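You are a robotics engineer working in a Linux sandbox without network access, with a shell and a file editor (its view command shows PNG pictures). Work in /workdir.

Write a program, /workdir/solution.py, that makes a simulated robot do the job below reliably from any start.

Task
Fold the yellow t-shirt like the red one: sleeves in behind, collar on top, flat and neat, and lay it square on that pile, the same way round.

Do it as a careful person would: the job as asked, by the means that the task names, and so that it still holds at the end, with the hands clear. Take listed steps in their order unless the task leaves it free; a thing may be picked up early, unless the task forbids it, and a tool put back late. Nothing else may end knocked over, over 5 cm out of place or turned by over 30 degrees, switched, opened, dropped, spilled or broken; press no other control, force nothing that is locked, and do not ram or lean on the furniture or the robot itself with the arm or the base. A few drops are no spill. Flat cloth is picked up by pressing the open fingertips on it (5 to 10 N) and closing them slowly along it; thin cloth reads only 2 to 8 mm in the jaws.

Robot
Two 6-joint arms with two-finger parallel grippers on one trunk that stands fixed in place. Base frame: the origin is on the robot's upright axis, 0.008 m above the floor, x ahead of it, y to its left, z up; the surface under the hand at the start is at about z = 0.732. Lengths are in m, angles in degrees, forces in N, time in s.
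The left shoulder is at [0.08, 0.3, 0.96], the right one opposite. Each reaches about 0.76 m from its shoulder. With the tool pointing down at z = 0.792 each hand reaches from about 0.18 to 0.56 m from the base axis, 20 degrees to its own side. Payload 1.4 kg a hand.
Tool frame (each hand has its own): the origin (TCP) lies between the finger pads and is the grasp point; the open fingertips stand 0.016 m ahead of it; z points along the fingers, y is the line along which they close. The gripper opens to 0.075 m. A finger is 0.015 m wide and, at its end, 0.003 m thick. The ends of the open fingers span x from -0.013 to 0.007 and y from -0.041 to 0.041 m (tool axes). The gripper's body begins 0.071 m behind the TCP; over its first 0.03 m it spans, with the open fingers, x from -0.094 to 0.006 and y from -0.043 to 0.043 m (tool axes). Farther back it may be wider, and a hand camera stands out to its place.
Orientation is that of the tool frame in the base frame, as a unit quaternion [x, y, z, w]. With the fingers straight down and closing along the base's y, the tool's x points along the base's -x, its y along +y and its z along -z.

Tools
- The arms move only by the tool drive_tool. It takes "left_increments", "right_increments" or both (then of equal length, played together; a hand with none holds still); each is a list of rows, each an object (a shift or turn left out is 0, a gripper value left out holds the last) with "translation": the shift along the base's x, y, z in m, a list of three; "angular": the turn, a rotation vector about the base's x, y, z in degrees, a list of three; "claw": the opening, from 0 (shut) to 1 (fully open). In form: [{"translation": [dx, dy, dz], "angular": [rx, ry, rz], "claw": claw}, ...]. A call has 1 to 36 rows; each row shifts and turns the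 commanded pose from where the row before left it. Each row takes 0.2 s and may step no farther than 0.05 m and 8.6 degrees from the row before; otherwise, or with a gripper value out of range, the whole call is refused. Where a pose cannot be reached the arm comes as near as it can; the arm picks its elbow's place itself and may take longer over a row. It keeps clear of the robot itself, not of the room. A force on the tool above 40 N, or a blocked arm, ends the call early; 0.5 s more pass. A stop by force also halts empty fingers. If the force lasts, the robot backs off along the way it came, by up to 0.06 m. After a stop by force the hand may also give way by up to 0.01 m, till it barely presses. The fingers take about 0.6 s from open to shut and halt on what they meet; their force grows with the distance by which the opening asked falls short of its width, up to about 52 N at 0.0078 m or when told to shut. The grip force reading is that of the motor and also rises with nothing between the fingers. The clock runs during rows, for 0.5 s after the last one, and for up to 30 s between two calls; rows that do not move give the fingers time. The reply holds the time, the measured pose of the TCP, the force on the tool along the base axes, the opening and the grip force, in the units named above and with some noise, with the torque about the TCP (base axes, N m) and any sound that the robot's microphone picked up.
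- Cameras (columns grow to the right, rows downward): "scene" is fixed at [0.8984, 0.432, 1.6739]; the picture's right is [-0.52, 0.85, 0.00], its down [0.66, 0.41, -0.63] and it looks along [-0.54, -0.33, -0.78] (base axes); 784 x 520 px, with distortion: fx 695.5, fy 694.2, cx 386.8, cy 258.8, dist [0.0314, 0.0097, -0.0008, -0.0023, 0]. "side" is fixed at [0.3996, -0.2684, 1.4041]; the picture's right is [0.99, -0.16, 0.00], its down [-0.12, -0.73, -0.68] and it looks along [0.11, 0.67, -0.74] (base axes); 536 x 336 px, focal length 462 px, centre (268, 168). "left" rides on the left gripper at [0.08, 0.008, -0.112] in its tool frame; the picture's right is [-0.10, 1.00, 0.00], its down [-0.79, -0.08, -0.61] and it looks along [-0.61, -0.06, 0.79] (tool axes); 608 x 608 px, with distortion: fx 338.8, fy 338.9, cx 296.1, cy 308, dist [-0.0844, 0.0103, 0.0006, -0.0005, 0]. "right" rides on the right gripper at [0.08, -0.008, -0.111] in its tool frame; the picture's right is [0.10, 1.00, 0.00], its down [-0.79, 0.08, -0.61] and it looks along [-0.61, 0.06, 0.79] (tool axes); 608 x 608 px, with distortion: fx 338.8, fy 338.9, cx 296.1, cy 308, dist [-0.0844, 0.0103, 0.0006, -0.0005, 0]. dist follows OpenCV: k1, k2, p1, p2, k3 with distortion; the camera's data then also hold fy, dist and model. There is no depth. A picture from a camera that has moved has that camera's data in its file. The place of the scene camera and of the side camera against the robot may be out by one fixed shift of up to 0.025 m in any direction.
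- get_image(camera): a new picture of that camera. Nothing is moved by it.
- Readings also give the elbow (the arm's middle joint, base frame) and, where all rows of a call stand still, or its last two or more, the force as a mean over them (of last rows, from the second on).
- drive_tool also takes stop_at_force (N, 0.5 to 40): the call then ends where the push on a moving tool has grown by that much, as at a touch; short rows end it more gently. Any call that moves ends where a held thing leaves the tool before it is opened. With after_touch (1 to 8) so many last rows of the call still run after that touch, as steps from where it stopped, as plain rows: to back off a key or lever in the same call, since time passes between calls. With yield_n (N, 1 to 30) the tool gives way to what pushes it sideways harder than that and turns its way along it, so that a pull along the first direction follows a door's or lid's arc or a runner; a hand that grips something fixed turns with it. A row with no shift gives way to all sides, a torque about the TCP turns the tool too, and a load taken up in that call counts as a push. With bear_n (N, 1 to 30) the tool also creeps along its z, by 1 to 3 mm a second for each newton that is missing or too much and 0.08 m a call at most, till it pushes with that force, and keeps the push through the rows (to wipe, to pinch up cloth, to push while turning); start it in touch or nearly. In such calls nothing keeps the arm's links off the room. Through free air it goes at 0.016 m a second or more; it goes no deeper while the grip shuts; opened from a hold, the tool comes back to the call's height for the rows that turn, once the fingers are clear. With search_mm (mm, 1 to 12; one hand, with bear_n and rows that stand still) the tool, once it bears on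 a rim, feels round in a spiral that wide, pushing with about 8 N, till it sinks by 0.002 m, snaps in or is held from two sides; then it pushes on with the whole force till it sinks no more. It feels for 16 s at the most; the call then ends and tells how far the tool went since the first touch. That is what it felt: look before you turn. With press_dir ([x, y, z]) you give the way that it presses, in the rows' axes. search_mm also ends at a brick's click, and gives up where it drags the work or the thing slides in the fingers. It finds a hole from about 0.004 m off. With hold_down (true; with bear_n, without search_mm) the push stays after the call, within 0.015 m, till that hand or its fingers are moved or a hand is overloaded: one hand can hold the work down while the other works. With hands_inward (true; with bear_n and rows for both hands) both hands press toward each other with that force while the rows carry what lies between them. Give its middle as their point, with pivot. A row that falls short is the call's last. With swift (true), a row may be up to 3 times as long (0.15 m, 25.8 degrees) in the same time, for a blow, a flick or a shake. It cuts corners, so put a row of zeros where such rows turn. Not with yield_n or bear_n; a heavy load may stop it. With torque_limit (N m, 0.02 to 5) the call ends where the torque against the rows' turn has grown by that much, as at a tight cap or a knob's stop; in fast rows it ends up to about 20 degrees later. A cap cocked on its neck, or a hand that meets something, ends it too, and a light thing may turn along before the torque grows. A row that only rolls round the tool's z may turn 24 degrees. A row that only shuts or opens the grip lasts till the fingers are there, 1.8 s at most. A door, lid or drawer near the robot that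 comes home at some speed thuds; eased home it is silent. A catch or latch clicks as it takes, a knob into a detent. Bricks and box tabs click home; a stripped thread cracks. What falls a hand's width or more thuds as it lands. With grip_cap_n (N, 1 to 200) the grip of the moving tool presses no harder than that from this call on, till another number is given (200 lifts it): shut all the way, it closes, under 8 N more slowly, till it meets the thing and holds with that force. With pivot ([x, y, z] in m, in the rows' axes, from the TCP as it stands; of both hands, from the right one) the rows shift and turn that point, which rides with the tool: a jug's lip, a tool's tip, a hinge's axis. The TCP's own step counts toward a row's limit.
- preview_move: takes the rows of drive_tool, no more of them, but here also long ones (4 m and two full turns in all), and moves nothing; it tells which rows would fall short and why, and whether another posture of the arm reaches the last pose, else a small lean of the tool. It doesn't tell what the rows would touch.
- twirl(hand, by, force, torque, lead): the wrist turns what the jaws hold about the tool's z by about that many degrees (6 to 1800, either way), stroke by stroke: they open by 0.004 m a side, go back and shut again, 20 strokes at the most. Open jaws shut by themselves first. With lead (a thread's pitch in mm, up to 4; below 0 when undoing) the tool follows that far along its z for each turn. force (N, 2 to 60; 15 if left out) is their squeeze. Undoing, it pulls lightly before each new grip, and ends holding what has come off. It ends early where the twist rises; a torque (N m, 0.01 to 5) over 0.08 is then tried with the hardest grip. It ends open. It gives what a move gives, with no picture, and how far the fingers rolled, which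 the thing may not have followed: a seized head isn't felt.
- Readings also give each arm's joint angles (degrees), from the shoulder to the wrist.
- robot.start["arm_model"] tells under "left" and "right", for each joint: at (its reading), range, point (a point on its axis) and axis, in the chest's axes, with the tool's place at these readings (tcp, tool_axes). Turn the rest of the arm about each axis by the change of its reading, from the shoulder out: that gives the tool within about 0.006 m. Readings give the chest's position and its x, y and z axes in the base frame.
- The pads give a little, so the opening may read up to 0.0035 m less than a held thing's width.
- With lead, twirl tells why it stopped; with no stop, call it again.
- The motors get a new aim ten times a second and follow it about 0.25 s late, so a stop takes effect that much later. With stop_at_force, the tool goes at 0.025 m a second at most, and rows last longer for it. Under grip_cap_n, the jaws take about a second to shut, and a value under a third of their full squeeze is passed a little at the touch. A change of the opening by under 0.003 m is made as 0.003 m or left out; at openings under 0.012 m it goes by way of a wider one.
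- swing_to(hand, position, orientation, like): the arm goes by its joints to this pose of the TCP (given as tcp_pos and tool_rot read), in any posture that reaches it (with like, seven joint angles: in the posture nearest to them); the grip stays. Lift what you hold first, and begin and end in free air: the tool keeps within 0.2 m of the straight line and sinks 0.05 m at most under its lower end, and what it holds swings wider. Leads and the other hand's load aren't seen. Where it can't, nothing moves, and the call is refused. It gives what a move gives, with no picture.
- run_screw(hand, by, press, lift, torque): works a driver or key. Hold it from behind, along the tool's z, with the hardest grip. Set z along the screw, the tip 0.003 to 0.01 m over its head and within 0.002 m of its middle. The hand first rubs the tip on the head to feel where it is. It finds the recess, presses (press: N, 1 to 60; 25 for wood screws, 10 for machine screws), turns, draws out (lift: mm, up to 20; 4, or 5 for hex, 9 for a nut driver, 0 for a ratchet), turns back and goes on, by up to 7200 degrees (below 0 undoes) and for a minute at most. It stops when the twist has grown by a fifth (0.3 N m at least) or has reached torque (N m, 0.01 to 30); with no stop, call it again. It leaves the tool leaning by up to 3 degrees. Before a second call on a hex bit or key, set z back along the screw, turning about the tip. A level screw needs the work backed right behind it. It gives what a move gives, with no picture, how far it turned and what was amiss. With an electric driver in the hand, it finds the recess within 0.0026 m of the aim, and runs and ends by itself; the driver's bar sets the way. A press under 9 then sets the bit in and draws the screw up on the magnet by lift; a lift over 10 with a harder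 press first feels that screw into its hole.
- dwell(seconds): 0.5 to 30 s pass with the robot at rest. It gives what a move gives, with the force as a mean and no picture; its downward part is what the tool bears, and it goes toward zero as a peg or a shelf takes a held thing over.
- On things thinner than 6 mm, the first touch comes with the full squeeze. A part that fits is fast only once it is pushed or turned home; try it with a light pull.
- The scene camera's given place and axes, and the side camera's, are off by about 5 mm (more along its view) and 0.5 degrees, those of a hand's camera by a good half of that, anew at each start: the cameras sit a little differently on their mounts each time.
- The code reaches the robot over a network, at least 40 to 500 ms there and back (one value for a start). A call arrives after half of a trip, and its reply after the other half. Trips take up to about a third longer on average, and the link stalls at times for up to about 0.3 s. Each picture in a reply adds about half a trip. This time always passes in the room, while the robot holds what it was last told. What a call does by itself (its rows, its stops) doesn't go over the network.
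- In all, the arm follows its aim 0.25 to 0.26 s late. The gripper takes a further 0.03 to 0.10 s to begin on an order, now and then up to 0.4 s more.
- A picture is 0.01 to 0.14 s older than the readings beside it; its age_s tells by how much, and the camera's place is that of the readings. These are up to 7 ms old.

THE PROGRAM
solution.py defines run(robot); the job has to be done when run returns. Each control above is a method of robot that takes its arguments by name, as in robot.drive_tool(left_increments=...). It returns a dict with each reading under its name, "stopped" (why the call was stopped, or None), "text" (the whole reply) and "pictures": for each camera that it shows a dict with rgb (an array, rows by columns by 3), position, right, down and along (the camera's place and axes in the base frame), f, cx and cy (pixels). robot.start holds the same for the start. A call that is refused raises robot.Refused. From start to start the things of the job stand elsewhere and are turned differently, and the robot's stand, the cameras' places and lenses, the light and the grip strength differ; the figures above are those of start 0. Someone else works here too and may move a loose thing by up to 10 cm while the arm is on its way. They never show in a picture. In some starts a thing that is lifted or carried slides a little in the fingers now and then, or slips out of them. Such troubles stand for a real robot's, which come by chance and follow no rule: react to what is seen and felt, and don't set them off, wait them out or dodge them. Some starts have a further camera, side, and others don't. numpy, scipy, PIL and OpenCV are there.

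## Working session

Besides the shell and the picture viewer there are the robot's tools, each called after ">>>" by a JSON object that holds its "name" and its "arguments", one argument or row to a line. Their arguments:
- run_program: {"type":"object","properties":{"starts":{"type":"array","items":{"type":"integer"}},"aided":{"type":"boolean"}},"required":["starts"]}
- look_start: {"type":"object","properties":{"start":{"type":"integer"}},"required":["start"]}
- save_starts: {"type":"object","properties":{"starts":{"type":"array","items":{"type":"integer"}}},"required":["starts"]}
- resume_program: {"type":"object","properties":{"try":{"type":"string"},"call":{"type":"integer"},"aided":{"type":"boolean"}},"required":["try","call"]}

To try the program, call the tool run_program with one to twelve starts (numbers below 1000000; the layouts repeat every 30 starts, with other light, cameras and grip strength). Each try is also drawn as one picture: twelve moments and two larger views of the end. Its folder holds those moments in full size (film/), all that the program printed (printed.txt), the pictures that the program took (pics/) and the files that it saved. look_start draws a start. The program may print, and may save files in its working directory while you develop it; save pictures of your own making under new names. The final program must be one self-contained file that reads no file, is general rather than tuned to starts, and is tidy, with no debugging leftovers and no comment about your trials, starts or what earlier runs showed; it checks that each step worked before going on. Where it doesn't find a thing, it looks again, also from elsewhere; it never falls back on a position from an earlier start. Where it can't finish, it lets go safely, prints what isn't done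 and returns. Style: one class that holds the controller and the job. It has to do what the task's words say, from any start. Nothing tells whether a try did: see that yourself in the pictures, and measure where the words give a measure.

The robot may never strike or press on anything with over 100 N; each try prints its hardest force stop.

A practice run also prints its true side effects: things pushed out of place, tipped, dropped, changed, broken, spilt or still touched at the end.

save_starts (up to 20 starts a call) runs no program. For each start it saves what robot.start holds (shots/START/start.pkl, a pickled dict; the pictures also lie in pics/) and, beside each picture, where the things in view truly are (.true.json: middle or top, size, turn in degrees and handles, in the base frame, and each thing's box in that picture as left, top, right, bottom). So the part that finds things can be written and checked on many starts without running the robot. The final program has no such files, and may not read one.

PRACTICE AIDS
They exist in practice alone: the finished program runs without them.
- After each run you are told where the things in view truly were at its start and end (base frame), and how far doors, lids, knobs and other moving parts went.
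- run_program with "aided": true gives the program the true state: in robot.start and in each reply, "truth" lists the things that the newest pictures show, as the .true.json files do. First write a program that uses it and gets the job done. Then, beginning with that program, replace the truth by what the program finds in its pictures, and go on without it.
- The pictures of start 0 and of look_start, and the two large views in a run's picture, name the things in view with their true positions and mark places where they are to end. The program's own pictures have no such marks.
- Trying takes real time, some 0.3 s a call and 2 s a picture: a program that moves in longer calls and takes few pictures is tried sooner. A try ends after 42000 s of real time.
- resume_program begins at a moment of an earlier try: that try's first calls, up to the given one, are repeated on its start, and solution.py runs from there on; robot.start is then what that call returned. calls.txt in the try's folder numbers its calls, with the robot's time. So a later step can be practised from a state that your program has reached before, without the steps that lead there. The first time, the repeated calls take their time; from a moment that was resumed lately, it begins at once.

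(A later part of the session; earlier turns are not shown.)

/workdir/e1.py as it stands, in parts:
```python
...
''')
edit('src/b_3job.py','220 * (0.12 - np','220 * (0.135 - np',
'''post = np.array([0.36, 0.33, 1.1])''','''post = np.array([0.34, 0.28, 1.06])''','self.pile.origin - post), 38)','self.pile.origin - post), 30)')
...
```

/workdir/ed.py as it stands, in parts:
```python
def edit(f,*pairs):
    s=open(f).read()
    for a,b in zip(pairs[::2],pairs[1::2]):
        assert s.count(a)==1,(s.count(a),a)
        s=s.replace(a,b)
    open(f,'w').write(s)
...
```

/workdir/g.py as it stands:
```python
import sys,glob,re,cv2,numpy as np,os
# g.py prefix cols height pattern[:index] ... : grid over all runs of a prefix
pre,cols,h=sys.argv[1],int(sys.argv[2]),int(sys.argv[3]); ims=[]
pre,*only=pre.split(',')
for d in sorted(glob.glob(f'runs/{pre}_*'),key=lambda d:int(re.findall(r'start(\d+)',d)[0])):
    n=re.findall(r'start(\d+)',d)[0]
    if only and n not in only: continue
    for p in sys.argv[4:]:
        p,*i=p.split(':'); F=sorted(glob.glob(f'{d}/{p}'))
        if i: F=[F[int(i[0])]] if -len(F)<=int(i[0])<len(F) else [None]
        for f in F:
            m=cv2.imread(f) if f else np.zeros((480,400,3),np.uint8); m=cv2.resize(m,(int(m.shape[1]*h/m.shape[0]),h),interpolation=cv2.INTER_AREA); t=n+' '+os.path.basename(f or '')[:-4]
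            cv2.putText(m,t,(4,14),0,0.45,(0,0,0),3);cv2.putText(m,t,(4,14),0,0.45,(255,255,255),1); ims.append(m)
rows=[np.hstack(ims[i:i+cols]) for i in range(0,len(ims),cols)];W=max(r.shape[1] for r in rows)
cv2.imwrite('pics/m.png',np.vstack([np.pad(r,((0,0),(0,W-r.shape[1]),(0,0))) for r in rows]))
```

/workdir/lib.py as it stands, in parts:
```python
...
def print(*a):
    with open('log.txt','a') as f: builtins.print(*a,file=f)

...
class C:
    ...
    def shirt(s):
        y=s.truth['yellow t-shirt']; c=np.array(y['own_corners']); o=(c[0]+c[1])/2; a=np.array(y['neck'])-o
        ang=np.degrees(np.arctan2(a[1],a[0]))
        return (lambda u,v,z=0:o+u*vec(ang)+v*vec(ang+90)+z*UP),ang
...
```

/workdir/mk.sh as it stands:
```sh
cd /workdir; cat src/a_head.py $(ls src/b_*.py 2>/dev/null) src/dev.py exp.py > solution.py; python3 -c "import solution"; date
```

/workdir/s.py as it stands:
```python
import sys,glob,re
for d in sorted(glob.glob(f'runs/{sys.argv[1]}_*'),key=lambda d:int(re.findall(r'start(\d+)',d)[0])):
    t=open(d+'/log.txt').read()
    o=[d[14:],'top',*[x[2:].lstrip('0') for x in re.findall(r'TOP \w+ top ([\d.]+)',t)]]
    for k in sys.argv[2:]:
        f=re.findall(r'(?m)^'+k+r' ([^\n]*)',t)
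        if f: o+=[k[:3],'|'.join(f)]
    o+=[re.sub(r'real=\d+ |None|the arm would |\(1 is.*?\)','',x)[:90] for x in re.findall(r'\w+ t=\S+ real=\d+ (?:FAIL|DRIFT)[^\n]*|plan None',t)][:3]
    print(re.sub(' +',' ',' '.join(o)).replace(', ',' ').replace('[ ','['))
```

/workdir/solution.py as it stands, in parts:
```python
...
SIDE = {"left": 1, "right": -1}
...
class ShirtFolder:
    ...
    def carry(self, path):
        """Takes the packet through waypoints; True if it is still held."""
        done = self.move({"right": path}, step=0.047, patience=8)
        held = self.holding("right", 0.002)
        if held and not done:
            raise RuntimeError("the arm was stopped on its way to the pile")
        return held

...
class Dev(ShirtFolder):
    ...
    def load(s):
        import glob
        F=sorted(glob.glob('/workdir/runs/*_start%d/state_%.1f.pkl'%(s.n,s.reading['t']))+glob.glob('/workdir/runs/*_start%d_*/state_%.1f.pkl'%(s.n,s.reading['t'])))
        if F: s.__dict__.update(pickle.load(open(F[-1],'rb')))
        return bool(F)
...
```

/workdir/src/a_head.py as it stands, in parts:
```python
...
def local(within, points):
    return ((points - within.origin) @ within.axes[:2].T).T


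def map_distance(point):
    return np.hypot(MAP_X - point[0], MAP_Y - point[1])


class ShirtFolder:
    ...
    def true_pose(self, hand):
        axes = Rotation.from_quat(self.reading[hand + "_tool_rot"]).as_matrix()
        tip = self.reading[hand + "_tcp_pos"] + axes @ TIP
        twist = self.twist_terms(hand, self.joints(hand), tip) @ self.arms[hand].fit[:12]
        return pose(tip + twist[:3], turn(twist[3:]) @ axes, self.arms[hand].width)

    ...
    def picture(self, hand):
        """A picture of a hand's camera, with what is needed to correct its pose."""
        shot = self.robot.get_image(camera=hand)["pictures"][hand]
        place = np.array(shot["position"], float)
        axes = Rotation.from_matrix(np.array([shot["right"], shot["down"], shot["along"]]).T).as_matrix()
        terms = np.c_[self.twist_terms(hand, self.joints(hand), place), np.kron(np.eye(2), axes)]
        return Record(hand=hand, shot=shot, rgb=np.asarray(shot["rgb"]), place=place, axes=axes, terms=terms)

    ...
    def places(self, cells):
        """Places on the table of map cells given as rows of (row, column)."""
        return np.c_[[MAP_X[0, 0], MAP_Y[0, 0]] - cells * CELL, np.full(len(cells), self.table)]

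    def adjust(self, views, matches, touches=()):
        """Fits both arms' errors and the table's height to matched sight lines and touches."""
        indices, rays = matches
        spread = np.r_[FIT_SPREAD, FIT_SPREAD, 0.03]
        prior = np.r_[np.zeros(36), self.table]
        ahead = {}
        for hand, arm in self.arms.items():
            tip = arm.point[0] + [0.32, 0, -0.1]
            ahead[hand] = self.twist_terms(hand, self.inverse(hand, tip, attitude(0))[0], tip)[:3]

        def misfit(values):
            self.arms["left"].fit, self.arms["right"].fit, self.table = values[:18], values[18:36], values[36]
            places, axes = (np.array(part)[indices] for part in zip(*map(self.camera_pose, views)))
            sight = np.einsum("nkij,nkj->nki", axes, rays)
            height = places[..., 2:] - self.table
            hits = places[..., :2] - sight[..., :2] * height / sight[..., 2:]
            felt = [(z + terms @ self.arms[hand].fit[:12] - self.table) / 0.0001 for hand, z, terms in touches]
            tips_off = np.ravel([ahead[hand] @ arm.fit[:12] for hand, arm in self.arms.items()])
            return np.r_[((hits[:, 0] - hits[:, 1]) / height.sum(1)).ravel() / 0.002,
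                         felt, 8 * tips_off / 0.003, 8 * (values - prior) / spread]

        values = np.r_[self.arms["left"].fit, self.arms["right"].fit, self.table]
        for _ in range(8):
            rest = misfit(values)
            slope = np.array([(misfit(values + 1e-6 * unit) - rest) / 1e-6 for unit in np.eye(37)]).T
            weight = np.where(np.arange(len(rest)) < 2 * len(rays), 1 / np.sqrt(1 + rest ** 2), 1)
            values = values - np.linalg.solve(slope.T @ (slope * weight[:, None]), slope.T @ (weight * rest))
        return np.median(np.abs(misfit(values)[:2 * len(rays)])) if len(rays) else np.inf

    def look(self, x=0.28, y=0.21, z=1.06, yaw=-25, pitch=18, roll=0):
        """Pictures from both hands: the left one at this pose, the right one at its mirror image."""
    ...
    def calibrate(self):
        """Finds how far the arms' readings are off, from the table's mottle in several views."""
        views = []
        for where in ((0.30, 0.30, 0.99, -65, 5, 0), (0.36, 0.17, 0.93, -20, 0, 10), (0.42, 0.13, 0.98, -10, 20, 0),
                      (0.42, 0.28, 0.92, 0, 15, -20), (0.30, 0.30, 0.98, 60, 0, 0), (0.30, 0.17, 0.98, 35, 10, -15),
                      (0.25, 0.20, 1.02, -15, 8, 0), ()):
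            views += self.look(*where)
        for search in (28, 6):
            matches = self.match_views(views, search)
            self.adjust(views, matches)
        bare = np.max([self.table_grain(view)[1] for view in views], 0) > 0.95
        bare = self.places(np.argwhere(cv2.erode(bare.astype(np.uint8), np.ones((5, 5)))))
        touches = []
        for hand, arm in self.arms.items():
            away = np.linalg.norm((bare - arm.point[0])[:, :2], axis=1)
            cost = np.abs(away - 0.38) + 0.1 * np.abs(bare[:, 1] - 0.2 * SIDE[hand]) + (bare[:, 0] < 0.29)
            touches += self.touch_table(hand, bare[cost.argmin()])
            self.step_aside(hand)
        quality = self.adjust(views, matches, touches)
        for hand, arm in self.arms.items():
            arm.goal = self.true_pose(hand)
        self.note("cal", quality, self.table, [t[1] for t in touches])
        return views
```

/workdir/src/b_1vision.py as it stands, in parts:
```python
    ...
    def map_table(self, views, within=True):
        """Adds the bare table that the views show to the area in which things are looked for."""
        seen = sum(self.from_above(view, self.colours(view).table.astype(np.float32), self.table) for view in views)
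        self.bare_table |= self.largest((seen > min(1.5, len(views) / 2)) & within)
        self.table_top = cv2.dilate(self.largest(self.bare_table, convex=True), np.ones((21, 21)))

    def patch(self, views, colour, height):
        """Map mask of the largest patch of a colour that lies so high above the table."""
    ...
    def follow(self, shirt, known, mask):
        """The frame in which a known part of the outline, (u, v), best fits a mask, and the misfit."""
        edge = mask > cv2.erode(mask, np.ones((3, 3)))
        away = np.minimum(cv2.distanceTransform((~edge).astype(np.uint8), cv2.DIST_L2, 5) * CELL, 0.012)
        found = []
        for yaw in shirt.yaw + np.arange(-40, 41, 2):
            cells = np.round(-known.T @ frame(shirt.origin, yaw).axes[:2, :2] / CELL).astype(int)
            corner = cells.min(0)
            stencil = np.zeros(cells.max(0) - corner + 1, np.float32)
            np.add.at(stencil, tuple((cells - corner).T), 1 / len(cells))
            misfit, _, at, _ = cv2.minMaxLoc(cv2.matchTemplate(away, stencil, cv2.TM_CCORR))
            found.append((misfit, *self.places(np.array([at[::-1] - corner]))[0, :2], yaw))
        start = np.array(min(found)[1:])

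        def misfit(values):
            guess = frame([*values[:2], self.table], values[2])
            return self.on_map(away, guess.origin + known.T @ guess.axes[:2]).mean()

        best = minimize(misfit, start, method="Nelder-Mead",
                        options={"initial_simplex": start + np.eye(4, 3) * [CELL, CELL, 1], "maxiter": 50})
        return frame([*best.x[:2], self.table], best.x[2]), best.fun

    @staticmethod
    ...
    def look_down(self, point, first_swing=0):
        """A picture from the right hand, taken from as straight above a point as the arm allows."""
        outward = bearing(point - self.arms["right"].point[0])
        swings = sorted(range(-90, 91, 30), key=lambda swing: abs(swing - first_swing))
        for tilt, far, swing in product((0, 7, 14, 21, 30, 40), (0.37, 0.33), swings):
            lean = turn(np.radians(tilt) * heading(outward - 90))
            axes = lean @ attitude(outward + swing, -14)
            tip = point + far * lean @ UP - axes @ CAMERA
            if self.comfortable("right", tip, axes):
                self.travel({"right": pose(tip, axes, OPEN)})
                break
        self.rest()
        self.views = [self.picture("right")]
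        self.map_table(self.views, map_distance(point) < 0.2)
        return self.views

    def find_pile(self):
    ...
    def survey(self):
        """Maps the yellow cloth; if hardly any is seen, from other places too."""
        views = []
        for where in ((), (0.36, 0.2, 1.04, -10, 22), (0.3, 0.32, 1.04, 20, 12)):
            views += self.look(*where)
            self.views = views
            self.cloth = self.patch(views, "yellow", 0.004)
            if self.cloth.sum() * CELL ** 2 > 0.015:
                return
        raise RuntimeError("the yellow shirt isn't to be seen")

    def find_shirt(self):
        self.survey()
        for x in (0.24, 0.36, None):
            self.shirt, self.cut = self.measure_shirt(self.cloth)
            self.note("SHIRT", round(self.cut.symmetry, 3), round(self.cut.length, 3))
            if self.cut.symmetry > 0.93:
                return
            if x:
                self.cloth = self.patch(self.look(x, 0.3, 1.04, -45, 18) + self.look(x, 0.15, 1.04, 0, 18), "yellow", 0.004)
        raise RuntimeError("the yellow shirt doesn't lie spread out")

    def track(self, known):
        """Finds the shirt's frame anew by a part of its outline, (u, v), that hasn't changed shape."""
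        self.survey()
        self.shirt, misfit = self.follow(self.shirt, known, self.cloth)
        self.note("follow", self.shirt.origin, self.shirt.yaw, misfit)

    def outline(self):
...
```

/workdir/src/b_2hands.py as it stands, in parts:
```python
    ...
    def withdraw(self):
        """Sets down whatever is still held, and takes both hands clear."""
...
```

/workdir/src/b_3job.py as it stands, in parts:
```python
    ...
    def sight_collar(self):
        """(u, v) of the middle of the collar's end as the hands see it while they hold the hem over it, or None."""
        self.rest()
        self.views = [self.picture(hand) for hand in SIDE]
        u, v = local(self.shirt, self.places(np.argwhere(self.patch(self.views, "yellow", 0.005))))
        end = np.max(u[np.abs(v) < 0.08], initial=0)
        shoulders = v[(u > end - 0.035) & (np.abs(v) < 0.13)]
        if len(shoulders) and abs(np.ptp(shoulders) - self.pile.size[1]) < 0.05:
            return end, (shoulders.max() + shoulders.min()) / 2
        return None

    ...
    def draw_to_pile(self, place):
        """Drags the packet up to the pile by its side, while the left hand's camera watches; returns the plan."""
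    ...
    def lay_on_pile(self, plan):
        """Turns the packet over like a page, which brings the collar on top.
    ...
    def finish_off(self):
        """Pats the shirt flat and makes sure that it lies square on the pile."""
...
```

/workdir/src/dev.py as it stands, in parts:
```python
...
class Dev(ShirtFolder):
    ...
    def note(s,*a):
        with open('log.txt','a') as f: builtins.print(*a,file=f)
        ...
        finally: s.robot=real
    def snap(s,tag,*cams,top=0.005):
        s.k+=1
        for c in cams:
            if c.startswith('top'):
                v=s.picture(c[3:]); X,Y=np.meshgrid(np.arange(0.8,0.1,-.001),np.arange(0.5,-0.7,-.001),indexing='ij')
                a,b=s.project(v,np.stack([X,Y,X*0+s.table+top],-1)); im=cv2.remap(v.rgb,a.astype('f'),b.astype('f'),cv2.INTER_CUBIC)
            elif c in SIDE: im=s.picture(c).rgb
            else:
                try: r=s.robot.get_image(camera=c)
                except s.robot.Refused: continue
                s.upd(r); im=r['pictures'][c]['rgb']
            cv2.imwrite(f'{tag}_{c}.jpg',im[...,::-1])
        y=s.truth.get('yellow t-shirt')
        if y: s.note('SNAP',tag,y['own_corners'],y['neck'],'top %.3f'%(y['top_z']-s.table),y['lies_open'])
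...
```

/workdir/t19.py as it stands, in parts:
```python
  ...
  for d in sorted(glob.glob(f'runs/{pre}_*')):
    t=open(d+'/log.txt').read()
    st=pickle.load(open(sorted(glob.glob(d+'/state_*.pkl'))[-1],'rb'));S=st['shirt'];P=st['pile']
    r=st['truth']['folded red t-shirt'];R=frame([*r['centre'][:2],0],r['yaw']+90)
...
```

```bash
cd /workdir && python3 - <<'E'
import glob,re,numpy as np
Q=[];N=[]
for d in sorted(glob.glob('runs/0[23]*')):
    try: t=open(d+'/log.txt').read()
    except: continue
    m=re.search(r'(?m)^cal (\S+) (\S+) (\[.*\])',t)
    if m: Q.append(float(m[1])); N.append(len(re.findall(r'0\.\d+',m[3])))
print(len(Q),np.percentile(Q,[0,50,90,100]),np.bincount(N))
import pickle,solution
from solution import *
for d in sorted(glob.glob('runs/03[345]_*'),key=lambda d:int(d[-3:])%30):
    F=sorted(glob.glob(d+'/state_*.pkl'),key=lambda f:float(re.findall(r'state_([\d.]+)\.pkl',f)[0]))
    s=pickle.load(open(F[-1],'rb')); t=open(d+'/log.txt').read()
    c=re.findall(r'(?m)^carry[^\n]*\n\s+r \[.*?\] err (\[.*?\])',t)
    print(int(d[-3:])%30,d[5:8],s['pile'].origin[:2].round(2),int(s['pile'].yaw),(1000*s['pile'].size).astype(int),re.findall(r'(?m)^CARRY (\d+)',t)[-1],re.findall(r'(?m)^PACKET (\[.*\])',t)[-1],re.sub(' +',' ',re.findall(r'(?m)^END ([^\n]*)',t)[-1]),re.sub(' +',' ',c[1]), '|'.join(re.findall(r'(?m)^SIDE ([^\n]*)',t)).replace(',',''))
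E
```

```text
84 [0.59590311 0.69425325 0.78203035 0.84895392] [ 0  0 84]
0 035 [ 0.53 -0.3 ] 26 [184 172] 20 [200 190] [-2 14] -5 [200 173] [-106 102 -74 102] [-2.5 2. -8.7] [78 84 82 80 81]|[90 94 96 97 95]
1 035 [ 0.32 -0.45] 0 [184 171] 20 [194 185] [2 1] 0 [196 182] [-96 100 -90 92] [-4.5 0.9 -6.3] [87 83 80 88 93]|[92 98 99 98 88]
2 035 [ 0.54 -0.32] -26 [182 171] 55 [205 170] [ 3 -2] -2 [206 160] [-103 104 -80 81] [ 0.6 1.8 -2.2] [75 83 84 83 85]|[79 83 83 87 90]
3 035 [ 0.35 -0.38] 2 [183 172] 20 [188 181] [ 3 -3] 4 [191 175] [-91 101 -94 85] [-1.7 1.4 -4.2] [80 83 81 82 87]|[85 89 91 93 99]
4 035 [ 0.39 -0.37] -25 [186 174] 40 [193 197] [ 9 17] -2 [199 172] [-93 106 -71 102] [-1.6 3.3 -4.4] [86 86 87 90 92]|[96 98 98 98 91]
5 034 [ 0.39 -0.38] 32 [186 174] 20 [194 187] [-1 -4] -1 [197 191] [-100 97 -99 91] [ 0.4 -0.8 -2.9] [80 87 87 88 90]|[103 97 96 93 98]
5 034 [ 0.39 -0.38] 32 [186 173] 20 [200 177] [ -1 -10] -2 [201 177] [-103 100 -98 82] [-3.3 0.2 -5.2] [85 89 88 86 88]|[77 81 88 94 96]
6 035 [ 0.34 -0.51] -32 [185 173] 25 [195 183] [ 3 -1] -2 [196 181] [-97 103 -90 89] [ 0.2 1. -2.7] [81 86 85 85 88]|[94 98 98 94 88]
7 034 [ 0.51 -0.3 ] 42 [185 172] 20 [200 185] [-8 6] -2 [205 168] [-113 93 -78 91] [ -2.5 1.7 -10.5] [76 83 84 80 83]|[88 97 98 92 90]
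7 034 [ 0.51 -0.3 ] 42 [184 172] 20 [201 186] [-8 0] 2 [195 167] [-108 91 -82 84] [-0.1 0.1 -9.1] [87 94 91 86 86]|[89 93 92 88 88]
7 033 [ 0.51 -0.3 ] 42 [182 170] 20 [202 177] [-9 0] 6 [199 158] [-114 95 -78 86] [ 0. -0.7 -6.2] [79 82 77 81 86]|[85 87 88 85 86]
7 033 [ 0.51 -0.3 ] 42 [184 172] 20 [199 188] [-10 0] 9 [196 170] [-115 95 -79 90] [-0.9 -2.1 -4.7] [84 89 88 84 82]|[89 94 95 91 87]
8 035 [ 0.43 -0.51] 30 [185 174] 15 [203 183] [-2 4] -1 [205 181] [-106 100 -87 95] [-3. 0.7 -6.9] [83 88 88 87 90]|[98 101 95 95 96]
9 035 [ 0.4  -0.38] 0 [181 167] 20 [202 166] [2 1] 0 [198 166] [-97 101 -82 84] [-1.7 0.7 -3.4] [78 83 80 79 79]|[81 85 85 81 87]
10 034 [ 0.51 -0.45] 34 [183 173] 20 [198 186] [4 1] 4 [199 188] [-96 107 -91 96] [ 0.8 1.7 -7.8] [80 82 81 88 91]|[88 96 99 97 96]
10 033 [ 0.5  -0.45] 34 [185 173] 20 [198 178] [5 3] 10 [195 165] [-99 109 -79 94] [ 1. 1.2 -3.6] [81 85 86 86 91]|[89 92 91 89 94]
10 034 [ 0.5  -0.45] 33 [185 173] 20 [200 187] [-8 4] -5 [199 174] [-111 94 -90 91] [ -4.4 1.6 -10.3] [77 84 85 87 89]|[87 95 97 99 97]
10 033 [ 0.5  -0.45] 33 [184 173] 20 [202 179] [11 1] 8 [200 183] [-97 116 -84 96] [-1.8 1.5 -4.8] [68 78 82 86 90]|[91 94 92 94 93]
11 035 [ 0.37 -0.48] 29 [186 174] 5 [206 173] [-1 2] 1 [203 178] [-102 101 -89 92] [-3.4 3.8 -9.3] [78 83 82 83 90]|[88 93 94 96 93]
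12 033 [ 0.27 -0.34] -4 [184 173] 15 [200 183] [-1 -3] 0 [206 170] [-103 102 -88 82] [ 0.8 2.6 -2.8] [89 87 83 81 82]|[86 96 96 97 97]
12 033 [ 0.27 -0.34] -4 [184 174] 15 [201 173] [ -1 -12] -0 [199 175] [-101 99 -99 76] [ 1. -0.6 -2.8] [82 85 83 81 86]|[89 88 89 91 91]
12 034 [ 0.27 -0.34] -5 [184 174] 15 [195 182] [1 0] -1 [190 186] [-95 97 -93 94] [-0.5 2.5 -3.9] [80 83 83 81 87]|[88 86 85 87 90]
12 034 [ 0.27 -0.34] -5 [184 173] 15 [199 178] [-1 1] -1 [199 181] [-102 99 -89 92] [-1.1 2.3 -7.4] [87 86 82 84 89]|[94 94 94 92 95]
12 035 [ 0.27 -0.34] -4 [182 173] 20 [198 174] [ 2 -2] -4 [195 181] [-101 99 -90 92] [-3.5 3.4 -6.2] [81 84 83 83 85]|[92 88 88 89 87]
13 033 [ 0.49 -0.33] -26 [184 172] 50 [196 181] [ 2 -10] 3 [198 172] [-93 104 -98 76] [ 2.6 0.2 -2.2] [78 81 79 76 79]|[100 100 98 98 98]
13 034 [ 0.5  -0.33] -26 [181 170] 50 [198 171] [1 4] -5 [194 163] [-100 101 -79 92] [ 1. 1.7 -2.7] [76 81 81 80 85]|[80 86 89 90 87]
13 033 [ 0.49 -0.33] -26 [183 171] 50 [193 185] [ 4 -3] -1 [197 158] [-96 101 -82 77] [ 1.4 1. -2. ] [76 81 84 83 86]|[88 90 91 90 92]
13 034 [ 0.49 -0.33] -26 [184 172] 50 [201 167] [-1 -7] -2 [204 158] [-106 103 -87 75] [-0.1 0.5 -3.6] [83 89 87 85 85]|[79 84 85 88 89]
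16 033 [ 0.46 -0.49] 34 [186 174] 20 [198 180] [ 2 -3] 4 [198 180] [-100 102 -97 91] [-0.2 -0.8 -0.6] [80 83 84 84 88]|[83 91 96 98 99]
16 033 [ 0.46 -0.49] 33 [185 174] 20 [200 177] [ 0 -6] 4 [199 176] [-103 103 -95 86] [ 0.2 -1.8 -4.6] [80 84 82 82 87]|[84 91 95 96 98]
17 035 [ 0.42 -0.32] 14 [185 173] 20 [199 178] [ 2 -8] -0 [196 186] [ -96 100 -101 84] [-0.4 1.3 -5.2] [79 85 86 88 94]|[80 90 94 92 93]
18 035 [ 0.27 -0.37] 2 [183 172] 10 [194 178] [9 0] 3 [196 176] [-91 105 -89 88] [-0.5 1. -3.5] [81 84 79 78 82]|[94 81 70 86 95]
19 034 [ 0.41 -0.46] 17 [184 173] 20 [197 170] [-5 -7] -0 [199 169] [-104 95 -91 78] [-0.6 1.1 -4.1] [81 83 83 82 82]|[79 89 90 92 93]
19 034 [ 0.41 -0.46] 16 [183 174] 20 [198 181] [-6 8] -1 [194 178] [-103 92 -80 97] [-1.2 0.5 -4.7] [82 83 83 82 83]|[89 94 95 94 94]
19 033 [ 0.41 -0.46] 16 [185 173] 20 [196 192] [-1 6] 5 [198 172] [-105 103 -74 95] [-0.1 1.1 -1.7] [81 87 85 82 82]|[92 98 96 98 98]
19 033 [ 0.41 -0.46] 16 [183 173] 20 [197 180] [-7 11] 1 [197 171] [-105 92 -76 96] [ 3.5 1.3 -1.4] [82 85 83 82 82]|[89 96 95 98 98]
```

```bash
cd /workdir && cp -r src src_035 && python3 - <<'E'
from ed import *
edit('src/b_1vision.py',
'''        self.views = [self.picture("right")]
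        self.map_table(self.views, map_distance(point) < 0.2)
        return self.views
''','''        views = [self.picture("right")]
        self.map_table(views, map_distance(point) < 0.2)
        return views
''',
'''            self.views = views
''','',
'''best fits a mask, and the misfit."""''','''best fits a mask."""''',
'''            misfit, _, at, _ = cv2.minMaxLoc(cv2.matchTemplate(away, stencil, cv2.TM_CCORR))
            found.append((misfit, *''','''            least, _, at, _ = cv2.minMaxLoc(cv2.matchTemplate(away, stencil, cv2.TM_CCORR))
            found.append((least, *''',
'''best.x[2]), best.fun
''','''best.x[2])
''',
'''        self.shirt, misfit = self.follow(self.shirt, known, self.cloth)
        self.note("follow", self.shirt.origin, self.shirt.yaw, misfit)
''','''        self.shirt = self.follow(self.shirt, known, self.cloth)
        self.note("follow", self.shirt.origin, self.shirt.yaw)
''',
'''                self.cloth = self.patch(self.look(x, 0.3, 1.04, -45, 18) + self.look(x, 0.15, 1.04, 0, 18), "yellow", 0.004)
''','''                views = self.look(x, 0.3, 1.04, -45, 18) + self.look(x, 0.15, 1.04, 0, 18)
                self.cloth = self.patch(views, "yellow", 0.004)
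''',
'''    def find_shirt(self):
''','''    def find_shirt(self):
        """Measures the open shirt, from other places too if its outline comes out lopsided."""
''')
edit('src/b_3job.py',
'''        self.views = [self.picture(hand) for hand in SIDE]
        u, v = local(self.shirt, self.places(np.argwhere(self.patch(self.views, "yellow", 0.005))))
''','''        views = [self.picture(hand) for hand in SIDE]
        u, v = local(self.shirt, self.places(np.argwhere(self.patch(views, "yellow", 0.005))))
''')
edit('src/a_head.py',
'''        quality = self.adjust(views, matches, touches)
        for hand, arm in self.arms.items():
            arm.goal = self.true_pose(hand)
        self.note("cal", quality, self.table, [t[1] for t in touches])
''','''        misfit = self.adjust(views, matches, touches)
        for hand, arm in self.arms.items():
            arm.goal = self.true_pose(hand)
        self.note("cal", misfit, self.table, [t[1] for t in touches])
        if misfit > 3 or not touches:
            raise RuntimeError("the hands' places over the table can't be worked out")
''',
'''to matched sight lines and touches."""''','''to matched sight lines and touches; returns the misfit."""''')
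edit('src/dev.py','''    def snap(s,''','''    def patch(s,views,colour,h):
        if colour=='yellow': s.views=views
        return super().patch(views,colour,h)
    def snap(s,''')
E
cat > exp.py <<'E'
SHOW=()
def TO(h,f=0): return ((0, 0.58, 0.3, 0), (0.7, 0.74+h/2, 0.2, 0.5), (1.07+f, 0.87+h, 0.05, 1), (0.96+f, 0.78+h*0.6, -0.25, 0.85), (0.66, 0.57, -0.45, 0.5))
BASE={'FOLD_INSET':0.005}
A={'TURN_OVER':TO(0.06)};B={'TURN_OVER':TO(0.12,-0.03)}
V={**{n:A for n in (630,632,634,637,643,649)},**{n:B for n in (660,662,664,667,673,679)}}
def resumed(c):
    c.lay_on_pile(c.draw_to_pile(c.place)); c.finish_off(); c.withdraw()
E
sh mk.sh
```

```text
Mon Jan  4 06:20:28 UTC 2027
```

>>> {"name": "run_program", "arguments": {
  "starts": [630,632,634,637,643,649,660,662,664,667,673,679],
  "aided": true
}}

```text
start 630: the program ran to its end; ended at 255 s after 133 calls; force stops 0; side effects: none; picture: runs/036_start630/film.png
truly, at the start (base frame, m): yellow t-shirt middle [0.478, 0.166, 0.744], its own corners (two of the hem, then the upper outer ends) [[0.268, 0.023, 0.743], [0.278, 0.324, 0.744], [0.587, 0.393, 0.744], [0.571, -0.067, 0.744]], the middle of its top edge [0.658, 0.161, 0.743], 100% lying open; folded red t-shirt middle [0.531, -0.301, 0.772], turned -64.0 degrees; folded white t-shirt middle [0.532, -0.291, 0.751], turned -66.0 degrees
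truly, at the end (base frame, m): yellow t-shirt middle [0.517, -0.307, 0.795], its own corners (two of the hem, then the upper outer ends) [[0.587, -0.245, 0.79], [0.559, -0.3, 0.783], [0.53, -0.265, 0.791], [0.551, -0.332, 0.807]], the middle of its top edge [0.609, -0.264, 0.784], 28% lying open; folded red t-shirt middle [0.531, -0.301, 0.772], turned -64.0 degrees; folded white t-shirt middle [0.532, -0.291, 0.751], turned -66.0 degrees

start 632: the program ran to its end; ended at 252 s after 142 calls; force stops 0; side effects: none; picture: runs/036_start632/film.png
truly, at the start (base frame, m): yellow t-shirt middle [0.448, 0.079, 0.751], its own corners (two of the hem, then the upper outer ends) [[0.253, -0.084, 0.75], [0.234, 0.217, 0.751], [0.535, 0.315, 0.751], [0.563, -0.144, 0.751]], the middle of its top edge [0.628, 0.09, 0.75], 100% lying open; folded red t-shirt middle [0.545, -0.316, 0.779], turned -116.0 degrees; folded white t-shirt middle [0.546, -0.311, 0.758], turned -119.0 degrees
truly, at the end (base frame, m): yellow t-shirt middle [0.537, -0.316, 0.802], its own corners (two of the hem, then the upper outer ends) [[0.622, -0.341, 0.797], [0.578, -0.411, 0.796], [0.566, -0.328, 0.794], [0.547, -0.354, 0.814]], the middle of its top edge [0.616, -0.37, 0.791], 27% lying open; folded red t-shirt middle [0.545, -0.316, 0.779], turned -116.0 degrees; folded white t-shirt middle [0.546, -0.311, 0.758], turned -119.0 degrees

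start 634: the program ran to its end; ended at 251 s after 153 calls; force stops 0; side effects: none; picture: runs/036_start634/film.png
truly, at the start (base frame, m): yellow t-shirt middle [0.422, 0.039, 0.733], its own corners (two of the hem, then the upper outer ends) [[0.243, -0.141, 0.732], [0.197, 0.157, 0.733], [0.487, 0.282, 0.733], [0.558, -0.173, 0.733]], the middle of its top edge [0.6, 0.067, 0.732], 100% lying open; folded red t-shirt middle [0.391, -0.372, 0.761], turned -114.0 degrees; folded white t-shirt middle [0.392, -0.368, 0.74], turned -116.0 degrees
truly, at the end (base frame, m): yellow t-shirt middle [0.382, -0.396, 0.774], its own corners (two of the hem, then the upper outer ends) [[0.493, -0.351, 0.777], [0.446, -0.47, 0.771], [0.346, -0.449, 0.776], [0.397, -0.428, 0.783]], the middle of its top edge [0.484, -0.421, 0.77], 33% lying open; folded red t-shirt middle [0.391, -0.372, 0.761], turned -114.0 degrees; folded white t-shirt middle [0.392, -0.368, 0.74], turned -116.0 degrees
Not done: the shirt on the pile hasn't the size of the others

start 637: the program ran to its end; ended at 237 s after 141 calls; force stops 0; side effects: none; picture: runs/036_start637/film.png
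truly, at the start (base frame, m): yellow t-shirt middle [0.487, 0.091, 0.748], its own corners (two of the hem, then the upper outer ends) [[0.252, -0.005, 0.747], [0.325, 0.287, 0.748], [0.642, 0.29, 0.748], [0.529, -0.157, 0.748]], the middle of its top edge [0.662, 0.048, 0.747], 100% lying open; folded red t-shirt middle [0.506, -0.295, 0.776], turned -48.0 degrees; folded white t-shirt middle [0.505, -0.292, 0.755], turned -51.0 degrees
truly, at the end (base frame, m): yellow t-shirt middle [0.489, -0.31, 0.799], its own corners (two of the hem, then the upper outer ends) [[0.534, -0.225, 0.791], [0.528, -0.26, 0.787], [0.469, -0.268, 0.795], [0.541, -0.33, 0.803]], the middle of its top edge [0.557, -0.235, 0.788], 26% lying open; folded red t-shirt middle [0.506, -0.295, 0.776], turned -48.0 degrees; folded white t-shirt middle [0.505, -0.292, 0.755], turned -51.0 degrees

start 643: the program ran to its end; ended at 247 s after 142 calls; force stops 0; side effects: none; picture: runs/036_start643/film.png
truly, at the start (base frame, m): yellow t-shirt middle [0.408, 0.089, 0.751], its own corners (two of the hem, then the upper outer ends) [[0.206, -0.065, 0.75], [0.2, 0.236, 0.751], [0.505, 0.321, 0.751], [0.513, -0.139, 0.751]], the middle of its top edge [0.588, 0.093, 0.75], 100% lying open; folded red t-shirt middle [0.492, -0.323, 0.779], turned -116.0 degrees; folded white t-shirt middle [0.494, -0.32, 0.758], turned -119.0 degrees
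truly, at the end (base frame, m): yellow t-shirt middle [0.489, -0.331, 0.8], its own corners (two of the hem, then the upper outer ends) [[0.568, -0.36, 0.793], [0.534, -0.414, 0.79], [0.523, -0.312, 0.799], [0.501, -0.365, 0.806]], the middle of its top edge [0.582, -0.372, 0.786], 29% lying open; folded red t-shirt middle [0.492, -0.323, 0.779], turned -116.0 degrees; folded white t-shirt middle [0.494, -0.32, 0.758], turned -119.0 degrees

start 649: the program ran to its end; ended at 230 s after 133 calls; force stops 0; side effects: none; picture: runs/036_start649/film.png
truly, at the start (base frame, m): yellow t-shirt middle [0.468, -0.022, 0.741], its own corners (two of the hem, then the upper outer ends) [[0.253, -0.158, 0.741], [0.274, 0.142, 0.741], [0.585, 0.2, 0.742], [0.553, -0.259, 0.742]], the middle of its top edge [0.648, -0.035, 0.74], 100% lying open; folded red t-shirt middle [0.41, -0.453, 0.769], turned -74.0 degrees; folded white t-shirt middle [0.414, -0.443, 0.749], turned -77.0 degrees
truly, at the end (base frame, m): yellow t-shirt middle [0.409, -0.46, 0.791], its own corners (two of the hem, then the upper outer ends) [[0.484, -0.401, 0.786], [0.497, -0.49, 0.795], [0.436, -0.442, 0.785], [0.443, -0.481, 0.793]], the middle of its top edge [0.501, -0.428, 0.781], 29% lying open; folded red t-shirt middle [0.41, -0.453, 0.769], turned -74.0 degrees; folded white t-shirt middle [0.414, -0.443, 0.749], turned -77.0 degrees

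start 660: the program ran to its end; ended at 234 s after 133 calls; force stops 0; side effects: none; picture: runs/036_start660/film.png
truly, at the start (base frame, m): yellow t-shirt middle [0.478, 0.166, 0.748], its own corners (two of the hem, then the upper outer ends) [[0.268, 0.023, 0.747], [0.278, 0.324, 0.748], [0.586, 0.393, 0.748], [0.571, -0.067, 0.748]], the middle of its top edge [0.658, 0.161, 0.747], 100% lying open; folded red t-shirt middle [0.531, -0.301, 0.776], turned -64.0 degrees; folded white t-shirt middle [0.532, -0.291, 0.755], turned -66.0 degrees
truly, at the end (base frame, m): yellow t-shirt middle [0.522, -0.302, 0.799], its own corners (two of the hem, then the upper outer ends) [[0.595, -0.243, 0.793], [0.558, -0.281, 0.788], [0.53, -0.26, 0.795], [0.563, -0.33, 0.806]], the middle of its top edge [0.614, -0.258, 0.788], 28% lying open; folded red t-shirt middle [0.531, -0.301, 0.776], turned -64.0 degrees; folded white t-shirt middle [0.532, -0.291, 0.755], turned -66.0 degrees

start 662: the program ran to its end; ended at 247 s after 142 calls; force stops 0; side effects: none; picture: runs/036_start662/film.png
truly, at the start (base frame, m): yellow t-shirt middle [0.448, 0.079, 0.743], its own corners (two of the hem, then the upper outer ends) [[0.253, -0.084, 0.742], [0.234, 0.217, 0.743], [0.535, 0.315, 0.743], [0.563, -0.144, 0.743]], the middle of its top edge [0.628, 0.09, 0.742], 100% lying open; folded red t-shirt middle [0.545, -0.316, 0.771], turned -116.0 degrees
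truly, at the end (base frame, m): yellow t-shirt middle [0.541, -0.31, 0.794], its own corners (two of the hem, then the upper outer ends) [[0.625, -0.332, 0.786], [0.588, -0.395, 0.787], [0.568, -0.33, 0.787], [0.547, -0.35, 0.809]], the middle of its top edge [0.619, -0.358, 0.783], 27% lying open; folded red t-shirt middle [0.545, -0.316, 0.771], turned -116.0 degrees; folded white t-shirt middle [0.546, -0.311, 0.75], turned -119.0 degrees

start 664: the program ran to its end; ended at 254 s after 142 calls; force stops 0; side effects: none; picture: runs/036_start664/film.png
truly, at the start (base frame, m): yellow t-shirt middle [0.422, 0.039, 0.736], its own corners (two of the hem, then the upper outer ends) [[0.243, -0.141, 0.736], [0.197, 0.157, 0.737], [0.487, 0.282, 0.737], [0.558, -0.173, 0.737]], the middle of its top edge [0.6, 0.067, 0.736], 100% lying open; folded red t-shirt middle [0.391, -0.372, 0.765], turned -114.0 degrees; folded white t-shirt middle [0.392, -0.368, 0.744], turned -117.0 degrees
truly, at the end (base frame, m): yellow t-shirt middle [0.386, -0.372, 0.786], its own corners (two of the hem, then the upper outer ends) [[0.489, -0.377, 0.778], [0.427, -0.437, 0.776], [0.412, -0.381, 0.78], [0.382, -0.411, 0.796]], the middle of its top edge [0.476, -0.41, 0.777], 30% lying open; folded red t-shirt middle [0.391, -0.372, 0.765], turned -114.0 degrees; folded white t-shirt middle [0.392, -0.368, 0.744], turned -117.0 degrees
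Not done: the shirt on the pile hasn't the size of the others

start 667: the program ran to its end; ended at 280 s after 133 calls; force stops 0; side effects: none; picture: runs/036_start667/film.png
truly, at the start (base frame, m): yellow t-shirt middle [0.487, 0.091, 0.742], its own corners (two of the hem, then the upper outer ends) [[0.252, -0.005, 0.742], [0.325, 0.287, 0.742], [0.642, 0.29, 0.743], [0.529, -0.157, 0.743]], the middle of its top edge [0.662, 0.048, 0.742], 100% lying open; folded red t-shirt middle [0.506, -0.295, 0.77], turned -48.0 degrees; folded white t-shirt middle [0.505, -0.292, 0.75], turned -51.0 degrees
truly, at the end (base frame, m): yellow t-shirt middle [0.487, -0.31, 0.793], its own corners (two of the hem, then the upper outer ends) [[0.531, -0.219, 0.787], [0.541, -0.281, 0.782], [0.469, -0.264, 0.79], [0.531, -0.331, 0.808]], the middle of its top edge [0.559, -0.241, 0.782], 28% lying open; folded red t-shirt middle [0.506, -0.295, 0.77], turned -48.0 degrees; folded white t-shirt middle [0.505, -0.292, 0.75], turned -51.0 degrees

start 673: the program ran to its end; ended at 260 s after 151 calls; force stops 0; side effects: none; picture: runs/036_start673/film.png
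truly, at the start (base frame, m): yellow t-shirt middle [0.408, 0.089, 0.746], its own corners (two of the hem, then the upper outer ends) [[0.206, -0.065, 0.746], [0.2, 0.236, 0.747], [0.505, 0.321, 0.747], [0.513, -0.139, 0.747]], the middle of its top edge [0.588, 0.093, 0.746], 100% lying open; folded red t-shirt middle [0.492, -0.323, 0.775], turned -116.0 degrees; folded white t-shirt middle [0.494, -0.32, 0.754], turned -119.0 degrees
truly, at the end (base frame, m): yellow t-shirt middle [0.49, -0.328, 0.798], its own corners (two of the hem, then the upper outer ends) [[0.571, -0.349, 0.791], [0.529, -0.425, 0.786], [0.525, -0.305, 0.8], [0.5, -0.375, 0.804]], the middle of its top edge [0.579, -0.376, 0.784], 28% lying open; folded red t-shirt middle [0.492, -0.323, 0.775], turned -116.0 degrees; folded white t-shirt middle [0.494, -0.32, 0.754], turned -119.0 degrees

start 679: the program ran to its end; ended at 231 s after 133 calls; force stops 0; side effects: none; picture: runs/036_start679/film.png
truly, at the start (base frame, m): yellow t-shirt middle [0.468, -0.022, 0.743], its own corners (two of the hem, then the upper outer ends) [[0.253, -0.158, 0.743], [0.274, 0.142, 0.744], [0.585, 0.2, 0.744], [0.553, -0.259, 0.744]], the middle of its top edge [0.648, -0.035, 0.743], 100% lying open; folded red t-shirt middle [0.41, -0.453, 0.771], turned -74.0 degrees; folded white t-shirt middle [0.414, -0.443, 0.751], turned -77.0 degrees
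truly, at the end (base frame, m): yellow t-shirt middle [0.404, -0.461, 0.795], its own corners (two of the hem, then the upper outer ends) [[0.485, -0.411, 0.788], [0.435, -0.44, 0.783], [0.415, -0.417, 0.791], [0.436, -0.49, 0.803]], the middle of its top edge [0.504, -0.437, 0.783], 28% lying open; folded red t-shirt middle [0.41, -0.453, 0.771], turned -74.0 degrees; folded white t-shirt middle [0.414, -0.443, 0.751], turned -77.0 degrees
```

```bash
cd /workdir && python3 s.py 036 PINCH PACKET CARRY GAP END; python3 g.py 036 6 300 'T*packet.jpg:-1' 'T*end.jpg:-1'
```

```text
630 top 25 25 40 81 76 PIN 2.9|1.8|2.5|2.9|2.2 2.6 PAC [197 180] -2.1 CAR 20 28 20 GAP 50 69|60 76|62 72 END [-3 -4] 0 [193 181] [-100 93 -95 86]|[-5 -1] -2 [196 178] [-105 91 -92 89]
632 top 26 30 33 90 75 PIN 4.3|1.2|2.4|2.0|3.7 2.6 PAC [199 184] -0.7 CAR 55 28 20 GAP 38 57|79 41|82 37 END [3 -1] -2 [202 167] [-101 101 -87 85]|[0 -1] -5 [196 168] [-103 96 -91 84]
634 top 29 28 41 79 69 PIN 2.8|1.6|1.8|0.0|2.0|2.8 3.6 PAC [202 195] 0.1 CAR 40 28 20 GAP 113 68|126 56|128 55 END [13 -19] 6 [188 224] [-86 111 -133 98]|[13 -20] 8 [194 218] [-93 112 -132 94]
637 top 26 23 39 85 75 PIN 4.2|2.4|2.7|3.0|3.3 3.3 PAC [203 179] 0.6 CAR 20 28 20 GAP 45 82|32 97|35 95 END [-6 -1] 5 [191 165] [-106 93 -85 82]|[-14 1] 3 [206 164] [-114 92 -82 85] travel t=81.4 FAIL ['row 12 (row 12: the arm is stretched; short by 0.015 m and 0.0 degree pinch t=82.5 DRIFT travel t=85.6 DRIFT
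643 top 25 28 44 84 69 PIN 2.3|2.0|2.6|2.0|2.6 4.0 PAC [200 183] -2.3 CAR 50 28 20 GAP 34 56|62 59|63 57 END [11 -12] 2 [189 194] [-82 107 -109 86]|[11 -12] 1 [191 188] [-84 107 -106 83]
649 top 25 27 38 87 71 PIN 3.1|1.3|2.3|1.0|3.1 2.9 PAC [200 188] -2.6 CAR 20 28 20 GAP 56 61|90 41|90 40 END [4 -12] 3 [195 196] [-90 103 -111 86]|[2 -11] 2 [197 197] [-95 102 -111 90]
660 top 29 29 41 85 74 PIN 3.1|2.4|2.4|2.4|2.4 2.4 PAC [201 185] -1.6 CAR 20 28 20 GAP 49 72|48 79|53 78 END [1 -6] -1 [198 184] [-99 101 -97 86]|[-2 0] 0 [203 176] [-103 99 -88 88]
662 top 24 27 35 87 75 PIN 2.8|1.4|3.4|1.7|3.1 2.8 PAC [197 188] -2.8 CAR 55 28 20 GAP 51 65|66 37|73 36 END [-2 10] -2 [195 170] [-102 96 -75 97]|[-3 4] -2 [193 173] [-102 95 -80 93]
664 top 28 27 38 84 70 PIN 2.0|2.0|2.0|1.7|2.0 2.4 PAC [196 196] -3.6 CAR 40 28 20 GAP 79 76|87 45|86 45 END [4 -5] -6 [190 201] [-99 98 -102 98]|[1 -3] -3 [196 199] [-100 99 -102 98]
667 top 35 32 37 82 73 PIN 1.6|1.9|2.6|2.2|2.8 2.9 PAC [200 188] -1.3 CAR 20 28 20 GAP 69 83|64 94|63 93 END [-10 -5] 3 [192 185] [-108 88 -101 89]|[-13 0] 2 [195 179] [-113 87 -92 89]
673 top 21 30 34 82 75 PIN 2.9|2.6|4.6|1.1|3.5 4.0 PAC [198 176] -1.3 CAR 50 28 20 GAP 31 71|85 76|86 74 END [11 -13] -1 [191 184] [-85 105 -105 79]|[10 -10] 1 [194 180] [-87 108 -99 81]
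679 top 23 25 42 87 76 PIN 2.0|1.1|2.0|1.6|3.1 2.5 PAC [200 183] -3.5 CAR 20 28 20 GAP 49 70|55 79|58 76 END [5 -15] -1 [189 186] [-90 99 -107 79]|[1 -10] 1 [196 175] [-96 100 -98 78]
```

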